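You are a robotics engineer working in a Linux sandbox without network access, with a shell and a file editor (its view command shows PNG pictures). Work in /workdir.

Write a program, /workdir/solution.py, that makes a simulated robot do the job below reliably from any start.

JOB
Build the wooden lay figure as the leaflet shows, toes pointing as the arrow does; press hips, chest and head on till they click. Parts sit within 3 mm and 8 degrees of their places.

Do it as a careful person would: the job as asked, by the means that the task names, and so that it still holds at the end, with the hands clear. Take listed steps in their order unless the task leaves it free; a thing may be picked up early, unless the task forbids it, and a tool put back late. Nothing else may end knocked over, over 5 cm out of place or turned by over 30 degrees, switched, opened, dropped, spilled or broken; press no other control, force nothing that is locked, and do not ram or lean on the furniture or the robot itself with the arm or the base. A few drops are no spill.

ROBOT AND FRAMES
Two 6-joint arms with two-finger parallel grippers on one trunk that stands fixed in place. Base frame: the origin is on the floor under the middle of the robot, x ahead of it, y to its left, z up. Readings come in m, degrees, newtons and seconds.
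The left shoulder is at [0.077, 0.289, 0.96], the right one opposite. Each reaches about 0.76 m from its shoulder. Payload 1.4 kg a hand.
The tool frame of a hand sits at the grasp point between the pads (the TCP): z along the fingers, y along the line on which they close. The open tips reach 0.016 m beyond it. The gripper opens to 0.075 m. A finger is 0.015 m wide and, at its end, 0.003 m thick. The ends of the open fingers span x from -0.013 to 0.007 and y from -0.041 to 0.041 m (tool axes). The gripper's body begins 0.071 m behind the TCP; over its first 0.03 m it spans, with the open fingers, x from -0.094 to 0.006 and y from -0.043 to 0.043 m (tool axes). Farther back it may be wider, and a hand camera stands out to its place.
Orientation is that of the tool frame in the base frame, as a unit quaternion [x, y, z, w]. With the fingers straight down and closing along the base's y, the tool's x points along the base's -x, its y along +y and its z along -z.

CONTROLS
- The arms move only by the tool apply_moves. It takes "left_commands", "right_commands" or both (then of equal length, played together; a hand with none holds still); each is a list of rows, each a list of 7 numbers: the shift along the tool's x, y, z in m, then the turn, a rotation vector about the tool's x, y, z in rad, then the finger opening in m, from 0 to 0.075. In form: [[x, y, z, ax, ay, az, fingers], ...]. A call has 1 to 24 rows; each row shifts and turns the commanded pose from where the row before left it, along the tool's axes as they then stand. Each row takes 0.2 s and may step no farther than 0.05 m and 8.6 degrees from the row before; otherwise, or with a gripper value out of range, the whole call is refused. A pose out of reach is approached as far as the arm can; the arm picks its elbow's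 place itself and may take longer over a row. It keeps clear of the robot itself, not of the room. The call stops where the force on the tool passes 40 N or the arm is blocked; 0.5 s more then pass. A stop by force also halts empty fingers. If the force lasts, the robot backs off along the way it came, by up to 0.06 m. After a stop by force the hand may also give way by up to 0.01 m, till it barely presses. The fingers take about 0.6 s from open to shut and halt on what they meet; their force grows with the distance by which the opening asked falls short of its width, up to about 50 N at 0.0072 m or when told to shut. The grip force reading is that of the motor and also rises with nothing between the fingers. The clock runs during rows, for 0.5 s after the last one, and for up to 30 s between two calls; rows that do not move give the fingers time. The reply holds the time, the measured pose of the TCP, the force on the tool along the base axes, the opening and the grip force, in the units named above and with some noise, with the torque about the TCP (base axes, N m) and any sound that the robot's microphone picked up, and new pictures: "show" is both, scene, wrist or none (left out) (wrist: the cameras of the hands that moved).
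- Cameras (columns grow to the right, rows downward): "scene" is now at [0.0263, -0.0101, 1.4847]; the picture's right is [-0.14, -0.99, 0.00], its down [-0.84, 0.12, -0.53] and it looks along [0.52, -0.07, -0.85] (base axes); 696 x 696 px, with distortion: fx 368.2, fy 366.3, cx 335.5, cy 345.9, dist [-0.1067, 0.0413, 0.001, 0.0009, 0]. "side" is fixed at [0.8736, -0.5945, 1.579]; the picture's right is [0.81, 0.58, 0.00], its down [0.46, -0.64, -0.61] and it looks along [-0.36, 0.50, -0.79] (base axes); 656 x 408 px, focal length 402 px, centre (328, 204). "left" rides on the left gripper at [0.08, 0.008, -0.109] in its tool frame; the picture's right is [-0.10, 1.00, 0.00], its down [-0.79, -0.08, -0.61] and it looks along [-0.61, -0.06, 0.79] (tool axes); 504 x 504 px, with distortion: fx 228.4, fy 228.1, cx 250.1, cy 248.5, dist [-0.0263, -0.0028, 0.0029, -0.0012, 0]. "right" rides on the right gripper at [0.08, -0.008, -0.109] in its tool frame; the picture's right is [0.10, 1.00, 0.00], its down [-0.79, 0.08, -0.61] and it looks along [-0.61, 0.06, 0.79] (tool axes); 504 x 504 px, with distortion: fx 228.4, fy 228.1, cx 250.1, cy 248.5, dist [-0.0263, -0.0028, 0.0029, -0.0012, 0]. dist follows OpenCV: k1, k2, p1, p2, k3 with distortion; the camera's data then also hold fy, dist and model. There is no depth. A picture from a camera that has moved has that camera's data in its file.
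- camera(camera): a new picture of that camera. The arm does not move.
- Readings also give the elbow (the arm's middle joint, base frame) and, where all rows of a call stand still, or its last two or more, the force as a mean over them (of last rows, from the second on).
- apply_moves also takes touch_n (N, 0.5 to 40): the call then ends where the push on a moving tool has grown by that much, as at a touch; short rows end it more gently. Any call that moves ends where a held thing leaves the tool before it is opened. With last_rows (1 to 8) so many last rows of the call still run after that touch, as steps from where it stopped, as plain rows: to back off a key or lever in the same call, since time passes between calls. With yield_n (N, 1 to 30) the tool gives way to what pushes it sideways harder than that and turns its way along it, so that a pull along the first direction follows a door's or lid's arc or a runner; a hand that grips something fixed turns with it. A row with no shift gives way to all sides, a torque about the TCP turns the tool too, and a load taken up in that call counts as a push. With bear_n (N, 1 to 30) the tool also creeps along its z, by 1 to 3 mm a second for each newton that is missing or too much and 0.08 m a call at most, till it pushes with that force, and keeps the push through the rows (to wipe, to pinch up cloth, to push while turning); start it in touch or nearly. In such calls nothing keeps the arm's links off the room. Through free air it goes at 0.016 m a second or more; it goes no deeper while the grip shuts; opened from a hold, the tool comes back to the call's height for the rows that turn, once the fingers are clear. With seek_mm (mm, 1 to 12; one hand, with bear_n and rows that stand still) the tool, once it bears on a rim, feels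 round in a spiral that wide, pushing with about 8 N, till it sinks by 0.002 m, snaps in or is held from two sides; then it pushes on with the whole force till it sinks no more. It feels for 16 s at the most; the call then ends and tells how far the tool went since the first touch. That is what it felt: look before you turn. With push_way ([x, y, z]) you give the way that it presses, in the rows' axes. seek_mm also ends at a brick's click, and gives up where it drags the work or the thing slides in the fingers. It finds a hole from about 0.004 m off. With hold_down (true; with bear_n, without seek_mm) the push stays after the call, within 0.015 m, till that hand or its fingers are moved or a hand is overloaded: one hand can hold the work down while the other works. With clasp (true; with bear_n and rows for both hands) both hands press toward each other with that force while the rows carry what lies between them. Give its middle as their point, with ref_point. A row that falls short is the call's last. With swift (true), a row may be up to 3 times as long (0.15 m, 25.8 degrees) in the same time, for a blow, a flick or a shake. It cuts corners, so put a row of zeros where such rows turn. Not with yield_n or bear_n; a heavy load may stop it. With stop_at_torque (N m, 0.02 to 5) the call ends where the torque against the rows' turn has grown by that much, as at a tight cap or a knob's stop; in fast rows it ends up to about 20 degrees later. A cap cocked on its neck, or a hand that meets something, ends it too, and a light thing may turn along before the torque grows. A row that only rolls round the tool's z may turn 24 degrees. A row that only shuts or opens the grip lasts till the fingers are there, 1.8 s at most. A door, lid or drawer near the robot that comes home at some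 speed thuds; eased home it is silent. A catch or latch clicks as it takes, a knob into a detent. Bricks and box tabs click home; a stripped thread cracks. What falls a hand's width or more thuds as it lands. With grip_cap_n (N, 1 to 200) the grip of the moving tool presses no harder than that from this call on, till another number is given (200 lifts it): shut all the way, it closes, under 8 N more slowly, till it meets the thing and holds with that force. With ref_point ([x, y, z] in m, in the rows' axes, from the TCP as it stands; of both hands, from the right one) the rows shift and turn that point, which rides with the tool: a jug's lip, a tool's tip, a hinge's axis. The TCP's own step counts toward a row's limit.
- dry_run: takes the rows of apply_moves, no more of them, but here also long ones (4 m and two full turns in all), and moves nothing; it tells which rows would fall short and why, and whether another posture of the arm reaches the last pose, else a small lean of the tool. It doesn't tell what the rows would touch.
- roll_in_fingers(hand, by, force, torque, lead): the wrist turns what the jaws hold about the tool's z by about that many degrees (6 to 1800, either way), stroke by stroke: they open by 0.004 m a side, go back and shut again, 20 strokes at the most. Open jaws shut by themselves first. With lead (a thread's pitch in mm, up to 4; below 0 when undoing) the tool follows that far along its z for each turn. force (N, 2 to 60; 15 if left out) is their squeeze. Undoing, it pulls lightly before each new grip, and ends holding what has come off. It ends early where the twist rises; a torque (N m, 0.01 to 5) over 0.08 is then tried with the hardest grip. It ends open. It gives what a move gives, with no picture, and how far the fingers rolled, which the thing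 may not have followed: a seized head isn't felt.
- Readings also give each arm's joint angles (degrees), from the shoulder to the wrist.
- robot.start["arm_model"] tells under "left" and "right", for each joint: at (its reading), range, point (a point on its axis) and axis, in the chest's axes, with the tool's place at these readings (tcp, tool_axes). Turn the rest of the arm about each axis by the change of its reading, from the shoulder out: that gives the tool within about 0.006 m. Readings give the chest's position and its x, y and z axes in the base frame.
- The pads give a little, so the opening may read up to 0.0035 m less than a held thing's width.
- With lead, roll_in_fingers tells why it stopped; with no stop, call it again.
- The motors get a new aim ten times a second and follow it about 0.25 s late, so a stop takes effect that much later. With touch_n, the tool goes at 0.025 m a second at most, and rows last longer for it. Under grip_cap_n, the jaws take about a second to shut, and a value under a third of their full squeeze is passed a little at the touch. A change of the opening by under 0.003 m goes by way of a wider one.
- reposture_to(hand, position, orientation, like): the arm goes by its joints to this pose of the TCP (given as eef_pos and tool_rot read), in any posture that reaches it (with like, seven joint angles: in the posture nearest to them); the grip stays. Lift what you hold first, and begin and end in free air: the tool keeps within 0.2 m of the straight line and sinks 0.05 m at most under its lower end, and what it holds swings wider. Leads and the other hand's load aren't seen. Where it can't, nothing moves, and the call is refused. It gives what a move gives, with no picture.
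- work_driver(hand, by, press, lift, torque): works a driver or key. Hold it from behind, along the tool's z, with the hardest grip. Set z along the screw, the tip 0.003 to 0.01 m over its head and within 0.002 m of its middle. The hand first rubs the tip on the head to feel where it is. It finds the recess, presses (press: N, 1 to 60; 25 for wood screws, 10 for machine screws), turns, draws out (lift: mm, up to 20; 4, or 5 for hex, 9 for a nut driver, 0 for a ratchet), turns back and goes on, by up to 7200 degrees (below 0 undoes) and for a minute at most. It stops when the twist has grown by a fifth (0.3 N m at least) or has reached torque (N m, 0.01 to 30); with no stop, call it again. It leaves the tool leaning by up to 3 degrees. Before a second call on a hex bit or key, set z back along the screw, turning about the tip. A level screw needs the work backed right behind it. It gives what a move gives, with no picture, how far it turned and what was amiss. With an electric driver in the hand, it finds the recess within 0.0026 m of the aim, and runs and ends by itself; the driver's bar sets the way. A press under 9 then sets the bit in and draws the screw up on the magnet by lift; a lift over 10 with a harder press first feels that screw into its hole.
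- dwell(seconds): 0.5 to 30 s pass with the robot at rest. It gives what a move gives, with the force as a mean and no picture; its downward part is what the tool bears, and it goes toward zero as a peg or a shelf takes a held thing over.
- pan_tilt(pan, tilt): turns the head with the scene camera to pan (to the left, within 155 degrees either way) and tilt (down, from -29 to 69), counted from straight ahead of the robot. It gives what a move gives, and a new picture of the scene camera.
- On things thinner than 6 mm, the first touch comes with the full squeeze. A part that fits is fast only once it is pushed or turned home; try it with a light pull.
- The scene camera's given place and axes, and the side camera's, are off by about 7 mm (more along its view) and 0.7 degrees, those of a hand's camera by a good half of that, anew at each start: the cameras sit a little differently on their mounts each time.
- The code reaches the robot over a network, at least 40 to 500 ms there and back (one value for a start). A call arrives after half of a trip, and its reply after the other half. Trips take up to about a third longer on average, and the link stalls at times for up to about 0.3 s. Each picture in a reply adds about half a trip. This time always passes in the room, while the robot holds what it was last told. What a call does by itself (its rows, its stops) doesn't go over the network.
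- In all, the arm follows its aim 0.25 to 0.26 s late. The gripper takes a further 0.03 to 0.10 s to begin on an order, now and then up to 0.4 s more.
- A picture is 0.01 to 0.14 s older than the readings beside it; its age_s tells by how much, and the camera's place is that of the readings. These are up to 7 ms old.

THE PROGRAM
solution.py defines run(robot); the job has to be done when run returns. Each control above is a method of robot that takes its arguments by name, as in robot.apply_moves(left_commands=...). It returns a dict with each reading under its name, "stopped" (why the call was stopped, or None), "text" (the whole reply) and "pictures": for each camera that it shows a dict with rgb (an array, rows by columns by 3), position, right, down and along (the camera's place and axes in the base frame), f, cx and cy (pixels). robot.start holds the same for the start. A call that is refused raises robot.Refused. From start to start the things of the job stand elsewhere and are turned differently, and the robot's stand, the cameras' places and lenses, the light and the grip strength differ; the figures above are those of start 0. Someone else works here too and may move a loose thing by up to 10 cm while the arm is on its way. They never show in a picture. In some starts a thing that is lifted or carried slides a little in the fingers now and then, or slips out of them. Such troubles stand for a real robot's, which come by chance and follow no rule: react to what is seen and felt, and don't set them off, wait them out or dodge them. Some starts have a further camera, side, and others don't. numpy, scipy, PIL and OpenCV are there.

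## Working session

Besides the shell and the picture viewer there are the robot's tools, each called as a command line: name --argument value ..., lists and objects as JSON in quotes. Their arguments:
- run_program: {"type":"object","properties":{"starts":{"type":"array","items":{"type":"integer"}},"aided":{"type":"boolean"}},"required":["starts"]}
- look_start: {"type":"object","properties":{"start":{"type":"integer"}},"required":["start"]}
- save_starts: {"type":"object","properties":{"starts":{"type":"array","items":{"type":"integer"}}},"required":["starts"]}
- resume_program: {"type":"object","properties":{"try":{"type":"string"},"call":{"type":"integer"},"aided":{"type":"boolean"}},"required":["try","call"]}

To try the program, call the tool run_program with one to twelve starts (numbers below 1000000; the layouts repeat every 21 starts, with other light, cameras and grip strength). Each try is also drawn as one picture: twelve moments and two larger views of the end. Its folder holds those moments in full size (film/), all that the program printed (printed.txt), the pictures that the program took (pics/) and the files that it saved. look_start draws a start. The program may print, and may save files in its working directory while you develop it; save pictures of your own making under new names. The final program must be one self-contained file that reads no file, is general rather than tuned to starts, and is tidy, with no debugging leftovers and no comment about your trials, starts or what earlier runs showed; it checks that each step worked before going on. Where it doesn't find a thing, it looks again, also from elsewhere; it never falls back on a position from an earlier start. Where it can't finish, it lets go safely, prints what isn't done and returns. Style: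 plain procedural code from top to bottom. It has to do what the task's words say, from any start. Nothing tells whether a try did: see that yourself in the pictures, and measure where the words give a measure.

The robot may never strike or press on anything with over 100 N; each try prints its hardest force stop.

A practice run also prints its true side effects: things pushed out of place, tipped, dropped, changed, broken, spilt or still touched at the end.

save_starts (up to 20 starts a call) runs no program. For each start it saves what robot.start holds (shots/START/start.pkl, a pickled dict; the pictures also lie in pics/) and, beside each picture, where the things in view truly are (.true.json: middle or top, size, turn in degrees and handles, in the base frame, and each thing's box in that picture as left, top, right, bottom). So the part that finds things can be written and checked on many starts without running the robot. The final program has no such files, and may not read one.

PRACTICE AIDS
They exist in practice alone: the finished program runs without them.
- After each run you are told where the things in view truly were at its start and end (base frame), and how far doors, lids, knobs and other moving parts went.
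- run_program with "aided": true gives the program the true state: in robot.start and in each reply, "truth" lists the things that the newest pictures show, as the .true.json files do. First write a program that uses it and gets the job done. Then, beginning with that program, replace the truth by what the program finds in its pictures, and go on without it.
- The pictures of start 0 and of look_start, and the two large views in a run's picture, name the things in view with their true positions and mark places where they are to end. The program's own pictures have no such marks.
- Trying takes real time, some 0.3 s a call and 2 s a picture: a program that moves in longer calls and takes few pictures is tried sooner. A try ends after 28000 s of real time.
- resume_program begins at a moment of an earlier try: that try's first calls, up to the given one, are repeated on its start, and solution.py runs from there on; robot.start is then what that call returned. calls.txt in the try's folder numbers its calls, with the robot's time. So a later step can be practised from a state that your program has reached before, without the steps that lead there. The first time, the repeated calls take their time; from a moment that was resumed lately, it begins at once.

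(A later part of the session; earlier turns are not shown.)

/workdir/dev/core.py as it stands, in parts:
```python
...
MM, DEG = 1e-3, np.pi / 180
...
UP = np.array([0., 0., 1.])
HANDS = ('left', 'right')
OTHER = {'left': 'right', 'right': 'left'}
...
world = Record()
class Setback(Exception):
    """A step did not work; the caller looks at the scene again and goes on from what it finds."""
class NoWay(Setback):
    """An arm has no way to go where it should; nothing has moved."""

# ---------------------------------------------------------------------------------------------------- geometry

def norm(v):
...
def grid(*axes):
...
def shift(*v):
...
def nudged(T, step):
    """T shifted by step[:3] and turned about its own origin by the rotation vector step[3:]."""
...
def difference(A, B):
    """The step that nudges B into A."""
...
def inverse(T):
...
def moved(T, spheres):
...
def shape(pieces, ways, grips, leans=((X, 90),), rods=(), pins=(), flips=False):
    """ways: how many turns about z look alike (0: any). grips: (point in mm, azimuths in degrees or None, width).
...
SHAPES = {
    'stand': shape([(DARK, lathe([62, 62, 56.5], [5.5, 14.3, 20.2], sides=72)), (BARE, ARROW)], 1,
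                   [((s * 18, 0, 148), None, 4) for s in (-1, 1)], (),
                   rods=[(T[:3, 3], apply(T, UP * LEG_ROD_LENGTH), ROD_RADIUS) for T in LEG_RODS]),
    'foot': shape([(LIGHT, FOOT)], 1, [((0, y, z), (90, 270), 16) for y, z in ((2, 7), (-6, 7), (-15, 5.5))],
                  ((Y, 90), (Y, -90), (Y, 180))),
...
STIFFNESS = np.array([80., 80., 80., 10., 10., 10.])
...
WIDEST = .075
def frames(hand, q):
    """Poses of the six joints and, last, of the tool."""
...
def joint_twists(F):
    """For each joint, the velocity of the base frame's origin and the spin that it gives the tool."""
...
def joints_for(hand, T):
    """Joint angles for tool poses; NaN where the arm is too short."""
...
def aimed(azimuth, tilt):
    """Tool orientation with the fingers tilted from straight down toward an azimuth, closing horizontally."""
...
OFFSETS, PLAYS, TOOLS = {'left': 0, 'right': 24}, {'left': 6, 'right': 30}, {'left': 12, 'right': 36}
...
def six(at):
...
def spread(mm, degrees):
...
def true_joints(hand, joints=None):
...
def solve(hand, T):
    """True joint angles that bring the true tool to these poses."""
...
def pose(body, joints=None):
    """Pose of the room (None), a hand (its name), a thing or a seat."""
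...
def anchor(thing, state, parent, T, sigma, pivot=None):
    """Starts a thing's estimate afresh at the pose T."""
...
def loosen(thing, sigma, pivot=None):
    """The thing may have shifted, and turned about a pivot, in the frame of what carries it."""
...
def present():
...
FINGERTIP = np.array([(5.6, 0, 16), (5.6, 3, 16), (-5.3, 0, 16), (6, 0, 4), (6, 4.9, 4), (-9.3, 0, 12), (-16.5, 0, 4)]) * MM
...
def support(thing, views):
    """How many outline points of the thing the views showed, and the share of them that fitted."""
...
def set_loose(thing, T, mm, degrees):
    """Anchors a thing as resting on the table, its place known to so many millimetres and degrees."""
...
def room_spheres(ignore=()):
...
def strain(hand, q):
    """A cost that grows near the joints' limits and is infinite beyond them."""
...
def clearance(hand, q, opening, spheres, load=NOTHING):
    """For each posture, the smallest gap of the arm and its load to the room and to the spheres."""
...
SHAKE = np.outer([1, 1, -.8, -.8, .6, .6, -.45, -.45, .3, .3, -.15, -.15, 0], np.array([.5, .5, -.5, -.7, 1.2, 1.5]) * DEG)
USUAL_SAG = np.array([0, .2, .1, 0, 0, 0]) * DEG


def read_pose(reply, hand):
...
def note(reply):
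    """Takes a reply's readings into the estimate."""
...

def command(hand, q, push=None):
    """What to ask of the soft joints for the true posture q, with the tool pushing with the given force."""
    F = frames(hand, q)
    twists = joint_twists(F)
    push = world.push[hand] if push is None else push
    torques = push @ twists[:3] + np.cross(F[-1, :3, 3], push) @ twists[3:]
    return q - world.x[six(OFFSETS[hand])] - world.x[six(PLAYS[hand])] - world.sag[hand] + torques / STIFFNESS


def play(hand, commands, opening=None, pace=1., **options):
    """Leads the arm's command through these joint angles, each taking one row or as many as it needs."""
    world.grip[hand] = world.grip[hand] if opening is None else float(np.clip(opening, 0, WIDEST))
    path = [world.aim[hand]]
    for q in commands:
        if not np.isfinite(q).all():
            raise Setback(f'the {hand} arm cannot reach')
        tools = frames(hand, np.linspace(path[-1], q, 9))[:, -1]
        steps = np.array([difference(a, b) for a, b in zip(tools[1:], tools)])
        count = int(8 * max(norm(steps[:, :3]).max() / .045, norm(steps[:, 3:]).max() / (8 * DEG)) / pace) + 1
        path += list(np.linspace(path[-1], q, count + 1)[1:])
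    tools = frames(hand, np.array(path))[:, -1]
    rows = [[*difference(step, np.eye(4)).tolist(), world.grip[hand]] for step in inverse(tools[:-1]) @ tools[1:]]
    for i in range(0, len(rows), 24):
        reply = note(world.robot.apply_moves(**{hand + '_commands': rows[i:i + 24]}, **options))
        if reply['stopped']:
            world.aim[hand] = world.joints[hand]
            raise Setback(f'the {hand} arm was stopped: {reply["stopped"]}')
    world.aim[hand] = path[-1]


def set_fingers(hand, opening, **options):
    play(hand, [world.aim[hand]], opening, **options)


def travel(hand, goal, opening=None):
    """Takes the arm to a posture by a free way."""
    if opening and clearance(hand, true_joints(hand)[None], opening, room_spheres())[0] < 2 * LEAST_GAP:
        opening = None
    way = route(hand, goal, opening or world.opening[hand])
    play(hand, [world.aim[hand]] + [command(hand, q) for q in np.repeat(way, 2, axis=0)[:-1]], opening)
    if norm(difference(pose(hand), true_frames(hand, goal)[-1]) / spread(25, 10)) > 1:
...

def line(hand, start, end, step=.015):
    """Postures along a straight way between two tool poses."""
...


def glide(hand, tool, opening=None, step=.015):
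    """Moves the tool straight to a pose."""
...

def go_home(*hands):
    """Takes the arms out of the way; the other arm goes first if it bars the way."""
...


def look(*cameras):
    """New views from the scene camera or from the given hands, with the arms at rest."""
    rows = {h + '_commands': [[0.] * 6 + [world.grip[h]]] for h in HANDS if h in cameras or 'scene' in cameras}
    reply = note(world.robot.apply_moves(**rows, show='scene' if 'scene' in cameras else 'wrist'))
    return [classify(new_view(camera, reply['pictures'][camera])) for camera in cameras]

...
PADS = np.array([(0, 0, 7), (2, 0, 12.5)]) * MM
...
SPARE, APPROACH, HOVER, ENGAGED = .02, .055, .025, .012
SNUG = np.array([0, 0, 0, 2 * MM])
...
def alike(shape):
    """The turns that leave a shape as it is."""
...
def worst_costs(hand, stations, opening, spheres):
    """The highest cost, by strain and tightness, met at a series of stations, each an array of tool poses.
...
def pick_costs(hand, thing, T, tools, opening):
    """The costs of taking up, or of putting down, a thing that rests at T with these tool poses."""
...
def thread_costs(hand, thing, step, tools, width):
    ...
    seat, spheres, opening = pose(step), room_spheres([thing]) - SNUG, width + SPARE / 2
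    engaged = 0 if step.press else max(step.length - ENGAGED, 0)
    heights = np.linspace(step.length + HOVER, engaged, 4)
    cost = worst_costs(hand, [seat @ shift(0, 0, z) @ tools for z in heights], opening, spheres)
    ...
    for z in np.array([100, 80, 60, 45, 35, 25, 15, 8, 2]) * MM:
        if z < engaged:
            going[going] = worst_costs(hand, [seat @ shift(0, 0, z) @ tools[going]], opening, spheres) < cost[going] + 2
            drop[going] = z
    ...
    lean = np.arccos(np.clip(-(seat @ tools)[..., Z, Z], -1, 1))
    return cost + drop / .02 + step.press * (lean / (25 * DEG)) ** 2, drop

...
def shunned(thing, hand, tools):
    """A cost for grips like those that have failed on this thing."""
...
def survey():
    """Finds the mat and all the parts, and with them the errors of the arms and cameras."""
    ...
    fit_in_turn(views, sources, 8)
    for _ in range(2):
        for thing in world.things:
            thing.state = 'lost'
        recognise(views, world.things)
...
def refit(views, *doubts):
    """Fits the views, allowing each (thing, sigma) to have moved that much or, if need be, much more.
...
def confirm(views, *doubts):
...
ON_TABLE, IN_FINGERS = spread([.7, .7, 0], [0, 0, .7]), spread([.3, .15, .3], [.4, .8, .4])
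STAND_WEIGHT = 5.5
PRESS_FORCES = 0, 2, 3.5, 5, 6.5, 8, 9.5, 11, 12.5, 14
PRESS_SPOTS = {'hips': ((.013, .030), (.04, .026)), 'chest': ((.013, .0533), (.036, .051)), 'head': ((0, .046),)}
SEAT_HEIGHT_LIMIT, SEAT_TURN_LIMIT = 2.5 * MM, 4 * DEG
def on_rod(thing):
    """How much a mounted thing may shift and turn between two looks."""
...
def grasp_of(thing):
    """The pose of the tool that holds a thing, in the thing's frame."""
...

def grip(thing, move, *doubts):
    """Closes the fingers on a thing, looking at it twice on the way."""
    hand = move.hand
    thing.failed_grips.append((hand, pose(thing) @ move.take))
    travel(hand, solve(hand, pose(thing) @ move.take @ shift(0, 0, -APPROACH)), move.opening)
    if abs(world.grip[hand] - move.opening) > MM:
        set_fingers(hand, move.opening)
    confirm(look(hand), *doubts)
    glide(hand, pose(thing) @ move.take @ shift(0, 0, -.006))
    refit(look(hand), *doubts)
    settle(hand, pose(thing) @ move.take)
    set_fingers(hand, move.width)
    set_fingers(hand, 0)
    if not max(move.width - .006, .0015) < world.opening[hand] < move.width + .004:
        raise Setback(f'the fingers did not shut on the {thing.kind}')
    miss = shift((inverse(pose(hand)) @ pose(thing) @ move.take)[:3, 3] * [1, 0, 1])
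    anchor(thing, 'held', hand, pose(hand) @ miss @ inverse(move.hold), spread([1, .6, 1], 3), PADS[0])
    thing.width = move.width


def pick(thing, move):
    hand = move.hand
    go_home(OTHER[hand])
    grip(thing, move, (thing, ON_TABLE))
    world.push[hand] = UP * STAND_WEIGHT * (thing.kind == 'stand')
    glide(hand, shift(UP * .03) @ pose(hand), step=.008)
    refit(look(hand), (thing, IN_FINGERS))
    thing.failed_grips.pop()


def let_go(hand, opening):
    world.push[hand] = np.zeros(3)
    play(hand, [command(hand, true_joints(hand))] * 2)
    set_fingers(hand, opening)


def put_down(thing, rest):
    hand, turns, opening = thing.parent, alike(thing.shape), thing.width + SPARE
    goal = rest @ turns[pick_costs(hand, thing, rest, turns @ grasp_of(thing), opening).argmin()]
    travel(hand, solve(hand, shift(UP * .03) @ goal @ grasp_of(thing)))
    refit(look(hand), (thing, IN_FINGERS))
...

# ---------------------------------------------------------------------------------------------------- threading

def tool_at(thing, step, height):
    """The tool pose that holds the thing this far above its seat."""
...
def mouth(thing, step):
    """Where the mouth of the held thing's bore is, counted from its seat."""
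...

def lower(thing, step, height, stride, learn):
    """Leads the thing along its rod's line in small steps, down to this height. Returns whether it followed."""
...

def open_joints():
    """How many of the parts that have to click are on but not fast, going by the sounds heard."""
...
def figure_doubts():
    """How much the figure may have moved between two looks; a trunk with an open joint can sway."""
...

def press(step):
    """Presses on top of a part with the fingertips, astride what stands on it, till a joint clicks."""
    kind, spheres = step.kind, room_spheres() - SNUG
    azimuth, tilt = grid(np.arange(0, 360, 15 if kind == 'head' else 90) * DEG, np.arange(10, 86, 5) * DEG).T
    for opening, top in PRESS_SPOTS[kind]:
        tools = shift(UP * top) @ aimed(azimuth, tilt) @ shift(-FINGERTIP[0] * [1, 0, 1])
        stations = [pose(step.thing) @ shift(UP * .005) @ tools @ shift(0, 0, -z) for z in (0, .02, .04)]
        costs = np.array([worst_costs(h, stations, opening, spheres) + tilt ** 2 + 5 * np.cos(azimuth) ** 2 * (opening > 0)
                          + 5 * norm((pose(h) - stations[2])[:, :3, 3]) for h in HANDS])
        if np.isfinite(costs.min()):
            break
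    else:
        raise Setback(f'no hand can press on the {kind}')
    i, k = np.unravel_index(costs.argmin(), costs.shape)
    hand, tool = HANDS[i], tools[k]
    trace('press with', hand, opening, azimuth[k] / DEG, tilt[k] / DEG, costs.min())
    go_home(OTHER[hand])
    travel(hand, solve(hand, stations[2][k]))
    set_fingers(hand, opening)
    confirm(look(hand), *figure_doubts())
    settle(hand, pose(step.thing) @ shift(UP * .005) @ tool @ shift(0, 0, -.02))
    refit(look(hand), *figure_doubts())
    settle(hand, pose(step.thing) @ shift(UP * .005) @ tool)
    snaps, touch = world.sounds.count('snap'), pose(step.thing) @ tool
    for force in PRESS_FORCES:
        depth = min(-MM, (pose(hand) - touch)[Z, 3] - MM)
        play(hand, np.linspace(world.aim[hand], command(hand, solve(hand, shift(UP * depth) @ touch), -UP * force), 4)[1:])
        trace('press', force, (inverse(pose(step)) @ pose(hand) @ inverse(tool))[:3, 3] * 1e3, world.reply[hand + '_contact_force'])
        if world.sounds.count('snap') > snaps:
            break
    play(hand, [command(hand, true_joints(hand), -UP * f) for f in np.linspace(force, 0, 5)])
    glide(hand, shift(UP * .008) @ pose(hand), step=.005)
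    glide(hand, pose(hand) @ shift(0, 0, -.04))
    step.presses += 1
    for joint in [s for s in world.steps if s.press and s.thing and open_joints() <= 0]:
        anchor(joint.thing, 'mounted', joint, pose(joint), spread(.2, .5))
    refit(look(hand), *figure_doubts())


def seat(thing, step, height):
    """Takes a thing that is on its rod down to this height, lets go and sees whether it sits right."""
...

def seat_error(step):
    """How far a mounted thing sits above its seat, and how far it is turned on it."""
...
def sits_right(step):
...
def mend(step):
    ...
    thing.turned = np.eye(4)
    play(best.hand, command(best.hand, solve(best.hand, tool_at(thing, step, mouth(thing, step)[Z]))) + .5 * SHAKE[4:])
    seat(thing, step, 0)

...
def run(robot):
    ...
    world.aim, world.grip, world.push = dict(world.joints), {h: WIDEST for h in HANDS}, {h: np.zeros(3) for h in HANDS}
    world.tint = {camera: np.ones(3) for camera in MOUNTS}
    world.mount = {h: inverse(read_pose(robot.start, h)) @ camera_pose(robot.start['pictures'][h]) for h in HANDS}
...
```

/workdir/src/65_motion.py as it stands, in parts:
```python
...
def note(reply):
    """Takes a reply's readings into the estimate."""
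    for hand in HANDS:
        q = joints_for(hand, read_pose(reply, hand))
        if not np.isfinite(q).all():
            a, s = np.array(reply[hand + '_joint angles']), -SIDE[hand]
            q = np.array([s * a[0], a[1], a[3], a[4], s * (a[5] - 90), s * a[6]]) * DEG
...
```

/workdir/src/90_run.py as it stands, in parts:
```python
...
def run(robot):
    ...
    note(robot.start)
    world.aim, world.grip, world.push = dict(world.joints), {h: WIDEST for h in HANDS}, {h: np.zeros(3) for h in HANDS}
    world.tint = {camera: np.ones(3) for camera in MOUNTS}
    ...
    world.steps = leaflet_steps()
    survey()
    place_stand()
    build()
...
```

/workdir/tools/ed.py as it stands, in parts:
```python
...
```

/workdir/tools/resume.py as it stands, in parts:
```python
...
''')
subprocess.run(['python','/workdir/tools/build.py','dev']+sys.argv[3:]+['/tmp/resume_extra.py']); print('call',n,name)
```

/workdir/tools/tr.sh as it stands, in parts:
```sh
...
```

```bash
cd /workdir; cat > /tmp/e.py <<'EOF'
import sys; sys.path.insert(0,'/workdir/tools')
from ed import *
M='src/65_motion.py'
between(M,'SHAKE = ','USUAL_SAG','')
sub(M,"USUAL_SAG = np.array([0, .2, .1, 0, 0, 0]) * DEG","USUAL_SAG = np.array([0, .2, .1, 0, 0, 0]) * DEG\nMOST_LAG = 9.7 * DEG")
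between(M,'def command(hand, q','def set_fingers','''def command(hand, q, push=None):
    """What to ask of the soft joints for the true posture q, with the tool pushing with the given force."""
    F = frames(hand, q)
    twists = joint_twists(F)
    push = world.push[hand] if push is None else push
    give = (push @ twists[:3] + np.cross(F[-1, :3, 3], push) @ twists[3:]) / STIFFNESS
    give /= max(1, abs(give).max() / MOST_LAG)
    return q - world.x[six(OFFSETS[hand])] - world.x[six(PLAYS[hand])] - world.sag[hand] + give


def rows_to(hand, tools):
    """Rows that lead the commanded pose through these poses; the robot counts in steps of 0.1 mm."""
    rows = []
    for tool in tools:
        step = np.round(difference(inverse(world.sent[hand]) @ tool, np.eye(4)), 4)
        world.sent[hand] = world.sent[hand] @ nudged(np.eye(4), step)
        rows.append([*step.tolist(), world.grip[hand]])
    return rows


def send(rows, **options):
    """Plays rows for one or both hands. After a stop, their commands start anew from where they stand."""
    reply = note(world.robot.apply_moves(**{hand + '_commands': rows[hand] for hand in rows}, **options))
    if reply['stopped']:
        for hand in rows:
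            world.aim[hand], world.sent[hand] = world.joints[hand], read_pose(reply, hand)
        raise Setback(reply['stopped'])
    return reply


def play(hand, commands, opening=None, **options):
    """Leads the arm's command through these joint angles, each taking one row or as many as it needs."""
    if not np.isfinite(commands).all():
        raise NoWay(f'the {hand} arm cannot reach')
    world.grip[hand] = world.grip[hand] if opening is None else float(np.clip(opening, 0, WIDEST))
    path = [world.aim[hand]]
    for q in commands:
        tools = frames(hand, np.linspace(path[-1], q, 9))[:, -1]
        steps = np.array([difference(a, b) for a, b in zip(tools[1:], tools)])
        count = int(8 * max(norm(steps[:, :3]).max() / .045, norm(steps[:, 3:]).max() / (8 * DEG))) + 1
        path += list(np.linspace(path[-1], q, count + 1)[1:])
    tools = frames(hand, np.array(path[1:]))[:, -1]
    for i in range(0, len(tools), 24):
        send({hand: rows_to(hand, tools[i:i + 24])}, **options)
    world.aim[hand] = path[-1]


''')
between(M,'def line(hand','def go_home','''def glide(hand, tool, learn=0., push=None, pace=1.):
    """Moves the tool straight to a pose, so smoothly that the joints trail their commands evenly.
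    The share learn of what they trail by is asked for on top from then on. Returns how far off the tool ends."""
    goal = solve(hand, tool)
    if not np.isfinite(goal).all():
        raise NoWay(f'the {hand} arm cannot reach')
    start, end = frames(hand, np.array([world.aim[hand], command(hand, goal, push)]))[:, -1]
    change = difference(end, start)
    t = np.linspace(0, 1, int(2 * np.sqrt(max(norm(change[:3]), .1 * norm(change[3:])) / MM) / pace) + 4)[1:]
    play(hand, joints_for(hand, np.array([nudged(start, change * s) for s in t * t * (3 - 2 * t)])))
    world.sag[hand] = np.clip(world.sag[hand] + learn * (true_joints(hand) - goal), -1.5 * DEG, 1.5 * DEG)
    return (inverse(tool) @ pose(hand))[:3, 3]


def relax(hand):
    """Takes away whatever the tool pushes with."""
    world.push[hand] = np.zeros(3)
    glide(hand, pose(hand), pace=2)


def back(tool, distance):
    """A tool pose drawn back along its fingers."""
    return tool @ shift(0, 0, -distance)


''')
between(M,"    rows = {h + '_commands'","    return [classify","""    rows = {h: [[0.] * 6 + [world.grip[h]]] for h in HANDS if h in cameras or 'scene' in cameras}
    reply = send(rows, show='scene' if 'scene' in cameras else 'wrist')
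""")
sub('src/90_run.py',"    world.tint =","    world.sent = {h: read_pose(robot.start, h) for h in HANDS}\n    world.tint =")
A='src/80_act.py'
between(A,'def grip(thing','# ------------------------------------------------------------------------------------------'+'---------- threading','''def grip(thing, move, *doubts):
    """Closes the fingers on a thing, looking at it twice on the way."""
    hand = move.hand
    thing.failed_grips.append((hand, pose(thing) @ move.take))
    travel(hand, solve(hand, back(pose(thing) @ move.take, APPROACH)), move.opening)
    if abs(world.grip[hand] - move.opening) > MM:
        set_fingers(hand, move.opening)
    confirm(look(hand), *doubts)
    for _ in range(3):
        glide(hand, back(pose(thing) @ move.take, .012), learn=.9)
        refit(look(hand), *doubts)
        miss = glide(hand, pose(thing) @ move.take, learn=.7)
        trace('  miss', miss * 1e3)
        if norm(miss * [.7, 1, .5]) < 1.3 * MM:
            break
        glide(hand, back(pose(thing) @ move.take, .025), pace=2)
    else:
        glide(hand, pose(thing) @ move.take)
    set_fingers(hand, move.width + .003)
    set_fingers(hand, 0, grip_cap_n=GRIP_FORCES.get(thing.kind, LIGHT_GRIP))
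    if not max(move.width - .006, .0015) < world.opening[hand] < move.width + .004:
        raise Setback(f'the fingers did not shut on the {thing.kind}')
    miss = shift((inverse(pose(hand)) @ pose(thing) @ move.take)[:3, 3] * [1, 0, 1])
    anchor(thing, 'held', hand, pose(hand) @ miss @ inverse(move.hold), spread([1, .6, 1], 3), PADS[0])
    thing.width = move.width


def pick(thing, move):
    hand = move.hand
    go_home(OTHER[hand])
    grip(thing, move, (thing, ON_TABLE))
    world.push[hand] = UP * WEIGHTS.get(thing.kind, 0)
    glide(hand, shift(UP * .03) @ pose(hand), pace=1.5)
    refit(look(hand), (thing, IN_FINGERS))
    thing.failed_grips.pop()


def put_down(thing, rest):
    hand, turns, opening = thing.parent, alike(thing.shape), thing.width + SPARE
    goal = rest @ turns[pick_costs(hand, thing, rest, turns @ grasp_of(thing), opening).argmin()]
    travel(hand, solve(hand, shift(UP * .03) @ goal @ grasp_of(thing)))
    refit(look(hand), (thing, IN_FINGERS))
    glide(hand, shift(UP * .007) @ goal @ grasp_of(thing), learn=.9)
    world.push[hand] = np.zeros(3)
    glide(hand, shift(UP * -.002) @ goal @ grasp_of(thing))
    set_fingers(hand, opening)
    set_loose(thing, shift((pose(thing) - goal)[:3, 3] * [1, 1, 0]) @ goal, 2, 4)
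    glide(hand, back(pose(hand), APPROACH), pace=2)
    refit(look(hand), (thing, ON_TABLE))


''')
sub(A,"STAND_WEIGHT = 5.5\n","WEIGHTS, GRIP_FORCES, LIGHT_GRIP = {'stand': 5.5}, {'stand': 200, 'hips': 25, 'chest': 25, 'head': 20}, 10\n")
between(A,'def lower(thing','def open_joints','''def lower(thing, step, height, stride):
    """Leads the thing down its rod to this height, stride by stride. Returns whether it followed."""
    start = mouth(thing, step)[Z]
    for goal in np.linspace(start, height, int((start - height) / stride) + 2)[1:] if start > height + MM else ():
        glide(thing.parent, tool_at(thing, step, goal))
        trace('  lower', np.r_[goal, mouth(thing, step)] * 1e3, world.reply[thing.parent + '_contact_force'])
        if mouth(thing, step)[Z] > goal + max(.003, .3 * stride):
            return False
    return True


def enter(thing, step):
    """Brings the bore over the rod and on to it."""
    hand, tip = thing.parent, step.length
    for attempt in range(6):
        confirm(look(*HANDS), (thing, IN_FINGERS), *figure_doubts())
        glide(hand, tool_at(thing, step, tip + .009), learn=.9)
        confirm(look(*HANDS), (thing, IN_FINGERS), *figure_doubts())
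        glide(hand, tool_at(thing, step, tip + .0025), learn=.6)
        trace('  aim', mouth(thing, step) * 1e3 - [0, 0, tip * 1e3])
        if norm(mouth(thing, step)[:2]) < (1 + .3 * attempt) * MM:
            lower(thing, step, max(tip - .009, .002), .006)
            confirm(look(*HANDS), (thing, IN_FINGERS), *figure_doubts())
            trace('mouth', mouth(thing, step) * 1e3 - [0, 0, tip * 1e3])
            if mouth(thing, step)[Z] < tip - (.0025 if step.press else .004) and norm(mouth(thing, step)[:2]) < .0015:
                return
        glide(hand, shift(pose(step)[:3, Z] * (tip + .02 - mouth(thing, step)[Z])) @ pose(hand))
    raise Setback(f'the {thing.kind} did not find its rod')


def push_on(thing, step):
    """Pushes a tight-fitting part far enough on to stand by itself."""
    for force in 1.5, 3, 4.5:
        if mouth(thing, step)[Z] > .003:
            glide(thing.parent, tool_at(thing, step, mouth(thing, step)[Z] - MM), push=-UP * force)
            trace('  push', force, mouth(thing, step) * 1e3)
    relax(thing.parent)


''')
between(A,'def press(step)','def seat_error','''def press(step):
    """Presses on top of a part with the fingertips, astride what stands on it, till a joint clicks."""
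    kind, spheres, thing = step.kind, room_spheres() - SNUG, step.thing
    azimuth, tilt = grid(np.array(range(0, 360, 15) if kind == 'head' else (90, 270)) * DEG, np.arange(10, 86, 5) * DEG).T
    for opening, top in PRESS_SPOTS[kind]:
        tools = shift(UP * top) @ aimed(azimuth, tilt) @ shift(-FINGERTIP[0] * [1, 0, 1])
        stations = [back(pose(thing) @ shift(UP * .004) @ tools, z) for z in (0, .02, .04)]
        costs = np.array([worst_costs(h, stations, opening, spheres) + 6 * tilt ** 2 + shunned(thing, h, tools)
                          + 3 * norm((pose(h) - stations[2])[:, :3, 3]) for h in HANDS])
        if np.isfinite(costs.min()):
            break
    else:
        raise Setback(f'no hand can press on the {kind}')
    i, k = np.unravel_index(costs.argmin(), costs.shape)
    hand, tool = HANDS[i], tools[k]
    trace('press with', hand, np.array([opening, azimuth[k] / DEG, tilt[k] / DEG, costs.min()]))
    step.presses += 1
    go_home(OTHER[hand])
    travel(hand, solve(hand, stations[2][k]), opening)
    set_fingers(hand, opening)
    for distance in .015, 0:
        confirm(look(hand), *figure_doubts())
        glide(hand, back(pose(thing) @ shift(UP * .004) @ tool, distance), learn=.8)
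    snaps, touch = world.sounds.count('snap'), pose(thing) @ tool
    for force in PRESS_FORCES:
        depth = min(0, (pose(hand) - touch)[Z, 3]) - MM
        if world.sounds.count('snap') > snaps or depth < -.006 - max(seat_error(step)[0], 0):
            break
        glide(hand, shift(UP * depth) @ touch, push=-UP * force)
        trace('press', force, (inverse(pose(step)) @ pose(hand) @ inverse(tool))[:3, 3] * 1e3, world.reply[hand + '_contact_force'])
    glide(hand, shift(UP * .005) @ touch)
    glide(hand, back(pose(hand), .04), pace=1.5)
    if world.sounds.count('snap') > snaps:
        anchor(thing, 'mounted', step, pose(step), spread(.2, .5))
    else:
        thing.failed_grips.append((hand, touch))
    refit(look(hand), *figure_doubts())


def seat(thing, step, height):
    """Takes a thing that is on its rod down to this height, lets go and sees whether it sits right."""
    hand = thing.parent
    push_on(thing, step) if step.press else lower(thing, step, height, .01 if step.parent.kind == 'chest' else .03)
    rest = max(mouth(thing, step)[Z], 0) * (thing.kind == 'head')
    set_fingers(hand, thing.width + SPARE / 2)
    anchor(thing, 'mounted', step, pose(step) @ shift(UP * rest), spread([.3, .3, 1], [.7, .7, 4 * (thing.shape.ways > 0)]))
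    step.thing = thing
    loosen(world.things[0], spread([3, 3, 0], [0, 0, 3]) * (step.parent.kind == 'stand'))
    glide(hand, back(pose(hand), .04), pace=1.5)
    views = look(*HANDS)
    step.good = not refit(views, (thing, on_rod(thing)), *figure_doubts()) and support(thing, views)[0] > 14 \\
        and sits_right(step) and thing.kind != 'hand'


''')
sub(A,"    play(best.hand, command(best.hand, solve(best.hand, tool_at(thing, step, mouth(thing, step)[Z]))) + .5 * SHAKE[4:])\n","    for _ in range(2):\n        glide(best.hand, tool_at(thing, step, mouth(thing, step)[Z]), learn=.6)\n")
sub(A,"'hips': ((.013, .030), (.04, .026))","'hips': ((.013, .030), (.04, .026), (.048, .023))")
sub(A,"PRESS_FORCES = 0, 2, 3.5, 5, 6.5, 8, 9.5, 11, 12.5, 14","PRESS_FORCES = 0, 2, 4, 6, 8, 10, 12, 14, 16")
P='src/70_plan.py'
sub(P,"""    engaged = 0 if step.press else max(step.length - ENGAGED, 0)
""","""    engaged = 0 if step.press else max(step.length - (ENGAGED if step.parent.kind != 'chest' else thing.shape.height / 2), 0)
""")
sub(P,"        if z < engaged:\n","        if z < engaged and step.parent.kind != 'chest':\n")
sub(P,"return cost + drop / .02 +","return cost + (drop - drop.min()) / .02 * 0 + drop / .02 * (step.parent.kind != 'chest') +")
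sub(P,"(drop - drop.min()) / .02 * 0 + ","")
EOF
python /tmp/e.py; grep -n "SHAKE\|settle\|let_go\|creep(\|line(" src/*.py | grep -v outline; cat > dev/x2.py <<'EOF'
def upgrade():
    world.sent = {h: read_pose(world.robot.start, h) for h in HANDS}; world.aim = dict(world.joints); world.sag = {h: USUAL_SAG for h in HANDS}
EOF
python tools/resume.py 022_start0 0447 dev/x2.py
cat > dev/t41.py <<'EOF'
import sys,pickle,glob; sys.path.insert(0,'/workdir/dev')
from core import *
np.set_printoptions(precision=1,suppress=True,linewidth=200)
w,args=pickle.load(open(glob.glob('/workdir/runs/022_start0/log/0541*.snap')[0],'rb')); vars(world).update(w)
for t in world.things: t.shape=SHAPES[t.kind]
st=world.things[0]; T0=st.T.copy()
for xy in (.54,-.02),(.42,0),(.42,-.1),(.36,0),(.48,.1):
    st.T=T0.copy(); st.T[:2,3]=xy
    spheres=np.vstack([moved(pose(t),t.shape.spheres) for t in present() if t.state!='loose' or t is st])-SNUG
    for step in [s for s in world.steps if s.press]:
        kind=step.kind;thing=step.thing
        azimuth, tilt = grid(np.array(range(0, 360, 15) if kind == 'head' else (90, 270)) * DEG, np.arange(10, 86, 5) * DEG).T
        for opening, top in PRESS_SPOTS[kind]:
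            tools = shift(UP * top) @ aimed(azimuth, tilt) @ shift(-FINGERTIP[0] * [1, 0, 1])
            stations = [back(pose(thing) @ shift(UP * .004) @ tools, z) for z in (0, .02, .04)]
            costs = np.array([worst_costs(h, stations, opening, spheres) + 6 * tilt ** 2 for h in HANDS]); k=costs.argmin(1)
            print(xy,kind,opening,costs.min(1),tilt[k]/DEG)
EOF
python dev/t41.py
```

```text
call 447 pick
(0.54, -0.02) hips 0.013 [inf inf] [10. 10.]
(0.54, -0.02) hips 0.04 [inf inf] [10. 10.]
(0.54, -0.02) hips 0.048 [inf inf] [10. 10.]
(0.54, -0.02) chest 0.013 [inf inf] [10. 10.]
(0.54, -0.02) chest 0.036 [7.8 6.9] [55. 50.]
(0.54, -0.02) head 0 [7.8 7.1] [55. 55.]
(0.42, 0) hips 0.013 [inf inf] [10. 10.]
(0.42, 0) hips 0.04 [inf inf] [10. 10.]
(0.42, 0) hips 0.048 [inf inf] [10. 10.]
(0.42, 0) chest 0.013 [inf inf] [10. 10.]
(0.42, 0) chest 0.036 [4.5 4.7] [40. 40.]
(0.42, 0) head 0 [4.5 4.6] [40. 40.]
(0.42, -0.1) hips 0.013 [inf inf] [10. 10.]
(0.42, -0.1) hips 0.04 [inf inf] [10. 10.]
(0.42, -0.1) hips 0.048 [inf inf] [10. 10.]
(0.42, -0.1) chest 0.013 [inf inf] [10. 10.]
(0.42, -0.1) chest 0.036 [7.5 3.6] [55. 30.]
(0.42, -0.1) head 0 [6.1 4.1] [50. 35.]
(0.36, 0) hips 0.013 [inf inf] [10. 10.]
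(0.36, 0) hips 0.04 [inf inf] [10. 10.]
(0.36, 0) hips 0.048 [inf inf] [10. 10.]
(0.36, 0) chest 0.013 [inf inf] [10. 10.]
(0.36, 0) chest 0.036 [3.9 4.2] [35. 35.]
(0.36, 0) head 0 [3.7 3.9] [35. 35.]
(0.48, 0.1) hips 0.013 [inf inf] [10. 10.]
(0.48, 0.1) hips 0.04 [inf inf] [10. 10.]
(0.48, 0.1) hips 0.048 [inf inf] [10. 10.]
(0.48, 0.1) chest 0.013 [inf inf] [10. 10.]
(0.48, 0.1) chest 0.036 [4.  9.3] [35. 60.]
(0.48, 0.1) head 0 [4.7 7.5] [40. 55.]
```

```bash
cd /workdir; cat >> dev/t41.py <<'EOF'
st.T=T0.copy(); st.T[:2,3]=(.42,0); thing=world.things[1]
spheres=np.vstack([moved(pose(t),t.shape.spheres) for t in present() if t.state!='loose' or t is st])-SNUG
tilt=np.arange(50,96,5)*DEG
for opening,top in (.04,.026),(.048,.023),(.054,.02),(.075,.006):
    tools = pose(thing)@shift(UP * (top+.004)) @ aimed(270*DEG, tilt) @ shift(-FINGERTIP[0] * [1, 0, 1])
    for z in 0,.02,.04:
        q=solve('right',back(tools,z)); print(opening,z,strain('right',q),clearance('right',np.nan_to_num(q),opening,spheres)*1e3)
print(q/DEG)
EOF
python dev/t41.py | tail -23
```

```text
(0.48, 0.1) head 0 [4.7 7.5] [40. 55.]
0.04 0 [0.1 0.1 0.1 0.2 0.2 0.3 0.3 0.4 0.4 0.5] [-6.5 -6.1 -4.7 -3.7 -2.2  0.1  0.6  1.3  1.4  1.4]
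0.04 0.02 [0.1 0.1 0.2 0.2 0.2 0.3 0.3 0.4 0.5 0.5] [-1.8  1.3  3.5  6.   8.9 11.7 13.4 15.  14.5 13.6]
0.04 0.04 [0.1 0.1 0.2 0.2 0.3 0.3 0.4 0.5 0.5 0.6] [10.3 14.5 18.2 20.9 23.5 25.2 26.9 28.6 28.  27.1]
0.048 0 [0.1 0.1 0.1 0.2 0.2 0.3 0.3 0.4 0.4 0.5] [-5.8 -2.5 -1.8 -0.7  0.6  1.8  2.9  2.9  2.9  2.6]
0.048 0.02 [0.1 0.1 0.2 0.2 0.2 0.3 0.3 0.4 0.5 0.6] [-0.5  2.1  5.4  7.5 10.4 13.5 15.7 14.9 14.1 13.3]
0.048 0.04 [0.1 0.1 0.2 0.2 0.3 0.3 0.4 0.5 0.6 0.6] [10.8 15.3 18.6 21.8 25.1 28.3 30.  29.2 28.6 24.2]
0.054 0 [0.1 0.1 0.2 0.2 0.2 0.3 0.3 0.4 0.4 0.5] [-5.3  0.   0.5  2.3  2.9  4.6  4.5  4.   3.   2.1]
0.054 0.02 [0.1 0.1 0.2 0.2 0.2 0.3 0.3 0.4 0.5 0.6] [ 1.9  4.3  6.5  9.2 11.2 13.8 15.3 14.8 14.1 13.5]
0.054 0.04 [0.1 0.1 0.2 0.2 0.3 0.3 0.4 0.5 0.6 0.6] [10.8 14.  17.7 21.2 24.6 27.9 31.  30.  29.  21.3]
0.075 0 [0.1 0.1 0.2 0.2 0.2 0.3 0.3 0.4 0.4 0.5] [-7.   1.2  9.9 10.1 10.1 10.1 10.1 10.1 10.1 10.1]
0.075 0.02 [0.1 0.1 0.2 0.2 0.2 0.3 0.4 0.4 0.5 0.6] [10.  11.7 13.4 15.9 17.3 17.5 17.7 17.9 18.1  9.8]
0.075 0.04 [0.1 0.1 0.2 0.2 0.3 0.3 0.4 0.5 0.6 0.7] [15.3 18.8 21.7 25.3 28.9 32.4 33.5 33.7 26.2  7.5]
[[ 49.2  21.2  91.7  37.9  29.5  41.5]
 [ 51.1  18.6  98.2  30.7  33.7  41.1]
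 [ 53.   16.5 104.3  23.2  38.1  40.4]
 [ 54.9  15.  110.   15.2  42.4  39.1]
 [ 56.7  14.1 115.5   6.3  46.8  37.1]
 [ 58.4  14.  120.7  -3.6  50.9  34.3]
 [ 60.   14.9 125.6 -15.1  54.9  30.4]
 [ 61.5  16.9 130.1 -28.5  58.4  25. ]
 [ 62.7  20.6 134.  -44.4  61.4  18.1]
 [ 63.7  26.2 136.7 -62.7  63.6   9.3]]
```

```bash
cd /workdir; cat > /tmp/e.py <<'EOF'
import sys; sys.path.insert(0,'/workdir/tools')
from ed import *
A='src/80_act.py'
sub(A,"(.04, .026), (.048, .023))","(WIDEST, .004))")
sub(A,'"""Presses on top of a part with the fingertips, astride what stands on it, till a joint clicks."""','"""Presses a part down till its joint clicks: with the fingertips astride its pin or neck or, where they\n    have no room, with its sides between the fingers."""')
sub(A,"        tools = shift(UP * top) @ aimed(azimuth, tilt) @ shift(-FINGERTIP[0] * [1, 0, 1])\n","        clamps = opening == WIDEST\n        tools = shift(UP * top) @ aimed(azimuth, tilt) @ shift(-FINGERTIP[0] * [1, 0, 1 - clamps / 2])\n")
sub(A,"    snaps, touch = world.sounds.count('snap'), pose(thing) @ tool\n","    if clamps:\n        set_fingers(hand, 0, grip_cap_n=15)\n    snaps, touch = world.sounds.count('snap'), pose(hand) if clamps else pose(thing) @ tool\n")
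sub(A,"    glide(hand, shift(UP * .005) @ touch)\n","    relax(hand)\n    set_fingers(hand, opening) if clamps else glide(hand, shift(UP * .005) @ touch)\n")
sub('src/65_motion.py',"glide(hand, pose(hand), pace=2)","glide(hand, pose(hand), pace=1.5)")
EOF
python /tmp/e.py; python tools/resume.py 022_start0 0447 dev/x2.py
```

```text
call 447 pick
```

resume_program --try "022_start0" --call 447

```text
start 0: the program ran to its end; ended at 1259 s after 151 calls; force stops 0; side effects: none; picture: runs/024_start0/film.png
truly, at the start (base frame, m): figure stand middle [0.558, 0.063, 0.82], turned 174.0 degrees; waist ball middle [0.474, -0.109, 0.746], turned 147.0 degrees; wooden foot middle [0.448, 0.022, 0.745], turned -137.0 degrees; wooden shin middle [0.455, 0.082, 0.763], turned 85.0 degrees; knee ball middle [0.453, -0.067, 0.746], turned 142.0 degrees; wooden thigh middle [0.462, 0.282, 0.766], turned -128.0 degrees; wooden upper arm middle [0.402, -0.265, 0.76], turned 102.0 degrees; wooden forearm middle [0.68, -0.273, 0.756], turned 101.0 degrees; wooden hand middle [0.734, -0.27, 0.753], turned -39.0 degrees; wooden foot middle [0.625, -0.253, 0.745], turned -4.0 degrees; wooden shin middle [0.697, -0.132, 0.763], turned 93.0 degrees; knee ball middle [0.388, -0.069, 0.746], turned 2.0 degrees; wooden thigh middle [0.468, 0.19, 0.766], turned 153.0 degrees; wooden upper arm middle [0.405, -0.353, 0.76], turned 118.0 degrees; wooden forearm middle [0.412, -0.099, 0.756], turned 77.0 degrees; wooden hand middle [0.754, -0.302, 0.753], turned 118.0 degrees
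truly, at the end (base frame, m): figure stand middle [0.539, -0.024, 0.82], turned 88.0 degrees; waist ball middle [0.539, -0.024, 0.926], turned 111.0 degrees; wooden foot middle [0.548, -0.042, 0.765], turned 89.0 degrees; wooden shin middle [0.539, -0.042, 0.796], turned 68.0 degrees; knee ball middle [0.539, -0.042, 0.828], turned 139.0 degrees; wooden thigh middle [0.54, -0.005, 0.862], turned -137.0 degrees; wooden upper arm middle [0.54, 0.023, 1.002], turned 141.0 degrees; wooden forearm middle [0.538, -0.089, 1.036], turned 82.0 degrees; wooden hand middle [0.734, -0.27, 0.753], turned -39.0 degrees; wooden foot middle [0.549, -0.005, 0.765], turned 96.0 degrees; wooden shin middle [0.54, -0.006, 0.796], turned 54.0 degrees; wooden thigh middle [0.539, -0.042, 0.862], turned 144.0 degrees; wooden upper arm middle [0.538, -0.071, 1.002], turned 177.0 degrees; wooden forearm middle [0.541, 0.041, 1.036], turned 88.0 degrees; wooden hand middle [0.764, -0.3, 0.745], turned 134.0 degrees; hip block middle [0.539, -0.024, 0.918], turned 88.0 degrees
EXC Setback('the fingers did not shut on the hand')
```

```bash
cd /workdir; N=400 W=130 tools/tr.sh 024 " fit | settle |^ "
```

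```text
== 024_start0
[ 447 908s] pick upper arm@[0.409, -0.254, 0.739] lean0 left cost 0.7 tilt 55
[ 453 928s] miss [-0.13 0.92 -1.39]
[ 457 933s] thread upper arm@[0.41, -0.252, 0.758] lean1 upper arm seat [0.541, 0.025, 0.984]
[ 463 950s] aim [ 2.6 -1. 3.15]
[ 468 960s] aim [ 0.76 -0.09 2.16]
[ 469 962s] lower [84.58 0.02 0.5 85.19] [1.6, 0.3, 0.6]
[ 470 964s] lower [79. 0.09 0.74 81.03] [0.1, 0.6, 1.1]
[ 471 965s] mouth [ 0.12 0.46 -7.97]
[ 471 965s] seat upper arm@[0.542, 0.064, 1.054] lean27 upper arm seat [0.542, 0.026, 0.984] 
[ 472 968s] lower [73.51 -0.73 0.23 78.03] [1.1, -0.3, 1.6]
[ 475 972s] seated upper arm [-0.74 -0. ]
[ 475 972s] pick upper arm@[0.413, -0.341, 0.739] lean0 right cost 1.1 tilt 45
[ 481 991s] miss [-0.2 -2.33 0.88]
[ 485 999s] miss [ 1.17 -1.44 -0.26]
[ 489 1008s] miss [-0.12 -0.31 -0.24]
[ 493 1014s] thread upper arm@[0.409, -0.344, 0.765] lean2 upper arm seat [0.543, -0.047, 0.983]
[ 499 1030s] aim [-0.04 1.13 3.01]
[ 504 1040s] aim [-0.39 0.5 1.2 ]
[ 505 1042s] lower [84.1 -0.28 0.12 84.95] [1.0, -0.2, 0.4]
[ 506 1044s] lower [79. -0.16 0.63 81.05] [0.0, -0.4, 1.0]
[ 507 1045s] mouth [-0.15 0.02 -6.84]
[ 507 1045s] seat upper arm@[0.541, -0.086, 1.055] lean28 upper arm seat [0.541, -0.047, 0.983] 
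[ 508 1048s] lower [74.08 0.09 -0.02 76.4 ] [-1.5, -0.2, 0.0]
[ 509 1050s] lower [67. 0.05 -0.05 68.41] [0.7, 0.0, 0.7]
[ 512 1055s] seated upper arm [-0.64 0. ]
[ 512 1055s] pick forearm@[0.686, -0.256, 0.738] lean0 right cost 0.9 tilt 55
[ 518 1073s] miss [ 2.46 -0.61 -0.71]
[ 522 1081s] miss [ 1.52 -0.76 -0.67]
[ 526 1090s] miss [ 1.6 -0.98 -0.5 ]
[ 532 1101s] thread forearm@[0.685, -0.257, 0.762] lean2 forearm seat [0.542, -0.067, 1.02]
[ 538 1116s] aim [-1.28 0.98 2.61]
[ 543 1128s] aim [-0.56 -0.15 3.54]
[ 544 1129s] lower [45.36 -0.3 0.43 45.61] [1.2, -0.5, 1.4]
[ 545 1131s] lower [41.18 0.81 0.65 42.14] [-0.3, -0.1, 0.4]
[ 546 1133s] lower [37. 0.58 0.43 38.99] [0.6, -0.7, 0.3]
[ 547 1134s] mouth [ 0.07 0.56 -6.75]
[ 547 1134s] seat forearm@[0.541, -0.086, 1.055] lean28 forearm seat [0.542, -0.067, 1.02] 
[ 548 1136s] lower [33.83 0.89 0.8 36.56] [-0.8, 0.4, 0.1]
[ 549 1138s] lower [28.4 0.79 0.56 31.74] [0.6, 0.0, 1.0]
[ 552 1143s] seated forearm [-1.22 0. ]
[ 552 1143s] pick forearm@[0.415, -0.089, 0.739] lean0 left cost 0.9 tilt 49
[ 558 1164s] miss [ 0.41 1.12 -1.02]
[ 562 1171s] thread forearm@[0.417, -0.089, 0.762] lean1 forearm seat [0.54, 0.046, 1.021]
[ 568 1187s] aim [ 0.74 -0.99 2.18]
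[ 573 1197s] aim [-0.18 -0.37 2.78]
[ 574 1199s] lower [42.89 0.56 -0.64 43.28] [0.8, -0.5, 1.0]
[ 575 1201s] lower [37. -0.34 -0.28 38.96] [-0.7, 0.3, 0.6]
[ 576 1202s] mouth [-0.47 -0.03 -7.68]
[ 576 1202s] seat forearm@[0.541, 0.063, 1.055] lean28 forearm seat [0.541, 0.045, 1.021] 
[ 577 1205s] lower [28.4 0.18 -0.66 31.66] [-0.1, 0.2, -0.4]
[ 580 1210s] seated forearm [-1.09 0. ]
[ 580 1210s] pick hand@[0.76, -0.283, 0.738] lean0 right cost 3.6 tilt 55
[ 586 1233s] miss [ 8.62 1.99 -2.85]
[ 590 1242s] miss [ 7.11 0.47 -3.23]
[ 594 1250s] miss [ 7.85 -1.12 -3.76]
[ 598 1259s] SETBACK the fingers did not shut on the hand
Traceback (most recent call last):
<run_path>.Setback: the fingers did not shut on the hand
[ 598 1259s] end; real 407 MB 141
```

```bash
cd /workdir; cat > /tmp/e.py <<'EOF'
import sys; sys.path.insert(0,'/workdir/tools')
from ed import *
A='src/80_act.py'; M='src/65_motion.py'
sub(M,"def command(hand, q","""def take_command(hand):
    \"\"\"Makes the pose at which the tool stands its commanded pose.\"\"\"
    reply = world.reply
    world.aim[hand], world.sent[hand] = world.joints[hand], read_pose(reply, hand)
    try:
        note(world.robot.reposture_to(hand=hand, position=reply[hand + '_eef_pos'], orientation=reply[hand + '_tool_rot'],
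                                      like=reply[hand + '_joint angles']))
    except world.robot.Refused:
        pass


def command(hand, q""")
sub(M,"-1.5 * DEG, 1.5 * DEG","-3 * DEG, 3 * DEG")
sub(A,"        glide(hand, back(pose(thing) @ move.take, .012), learn=.9)\n","        for distance in .025, .012:\n            glide(hand, back(pose(thing) @ move.take, distance), learn=.8, pace=1.3)\n")
sub(A,"glide(hand, back(pose(thing) @ move.take, .025), pace=2)","glide(hand, back(pose(thing) @ move.take, .035), pace=2)")
sub(A,"        glide(hand, tool_at(thing, step, tip + .009), learn=.9)\n","        for height in .017, .009:\n            glide(hand, tool_at(thing, step, tip + height), learn=.8)\n")
sub(A,"(tip + .02 - mouth","(tip + HOVER - mouth")
sub('src/90_run.py',"    world.sent = {h: read_pose(robot.start, h) for h in HANDS}\n","")
sub('src/90_run.py',"world.aim, world.grip, world.push = dict(world.joints), {h","world.aim, world.sent, world.grip, world.push = {}, {}, {h")
sub('src/90_run.py',"    survey()\n","    for hand in HANDS:\n        take_command(hand)\n    survey()\n")
EOF
python /tmp/e.py; cat > dev/x2.py <<'EOF'
def upgrade():
    world.sag = {h: USUAL_SAG for h in HANDS}
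    for h in HANDS:
        take_command(h); trace(h, (world.aim[h] - world.joints[h]) / DEG, world.reply['text'][:300] if h == 'left' else '')
EOF
python tools/resume.py 024_start0 0580 dev/x2.py
```

```text
call 580 pick
```

resume_program --try "024_start0" --call 580

```text
start 0: the program ran to its end; ended at 1498 s after 122 calls; force stops 0; side effects: none; picture: runs/025_start0/film.png
truly, at the start (base frame, m): figure stand middle [0.558, 0.063, 0.82], turned 174.0 degrees; waist ball middle [0.474, -0.109, 0.746], turned 147.0 degrees; wooden foot middle [0.448, 0.022, 0.745], turned -137.0 degrees; wooden shin middle [0.455, 0.082, 0.763], turned 85.0 degrees; knee ball middle [0.453, -0.067, 0.746], turned 142.0 degrees; wooden thigh middle [0.462, 0.282, 0.766], turned -128.0 degrees; wooden upper arm middle [0.402, -0.265, 0.76], turned 102.0 degrees; wooden forearm middle [0.68, -0.273, 0.756], turned 101.0 degrees; wooden hand middle [0.734, -0.27, 0.753], turned -39.0 degrees; wooden foot middle [0.625, -0.253, 0.745], turned -4.0 degrees; wooden shin middle [0.697, -0.132, 0.763], turned 93.0 degrees; knee ball middle [0.388, -0.069, 0.746], turned 2.0 degrees; wooden thigh middle [0.468, 0.19, 0.766], turned 153.0 degrees; wooden upper arm middle [0.405, -0.353, 0.76], turned 118.0 degrees; wooden forearm middle [0.412, -0.099, 0.756], turned 77.0 degrees; wooden hand middle [0.754, -0.302, 0.753], turned 118.0 degrees
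truly, at the end (base frame, m): figure stand middle [0.539, -0.024, 0.82], turned 88.0 degrees; waist ball middle [0.539, -0.024, 0.926], turned 111.0 degrees; wooden foot middle [0.548, -0.042, 0.765], turned 89.0 degrees; wooden shin middle [0.539, -0.042, 0.796], turned 68.0 degrees; knee ball middle [0.539, -0.042, 0.828], turned 139.0 degrees; wooden thigh middle [0.54, -0.005, 0.862], turned -137.0 degrees; wooden upper arm middle [0.54, 0.023, 1.002], turned 140.0 degrees; wooden forearm middle [0.538, -0.089, 1.036], turned 101.0 degrees; wooden hand middle [0.54, 0.056, 1.064], turned 88.0 degrees; wooden foot middle [0.549, -0.005, 0.765], turned 96.0 degrees; wooden shin middle [0.54, -0.006, 0.796], turned 54.0 degrees; wooden thigh middle [0.539, -0.042, 0.862], turned 144.0 degrees; wooden upper arm middle [0.539, -0.071, 1.002], turned 169.0 degrees; wooden forearm middle [0.54, 0.041, 1.036], turned 73.0 degrees; wooden hand middle [0.538, -0.104, 1.064], turned 89.0 degrees; hip block middle [0.539, -0.024, 0.918], turned 88.0 degrees
```

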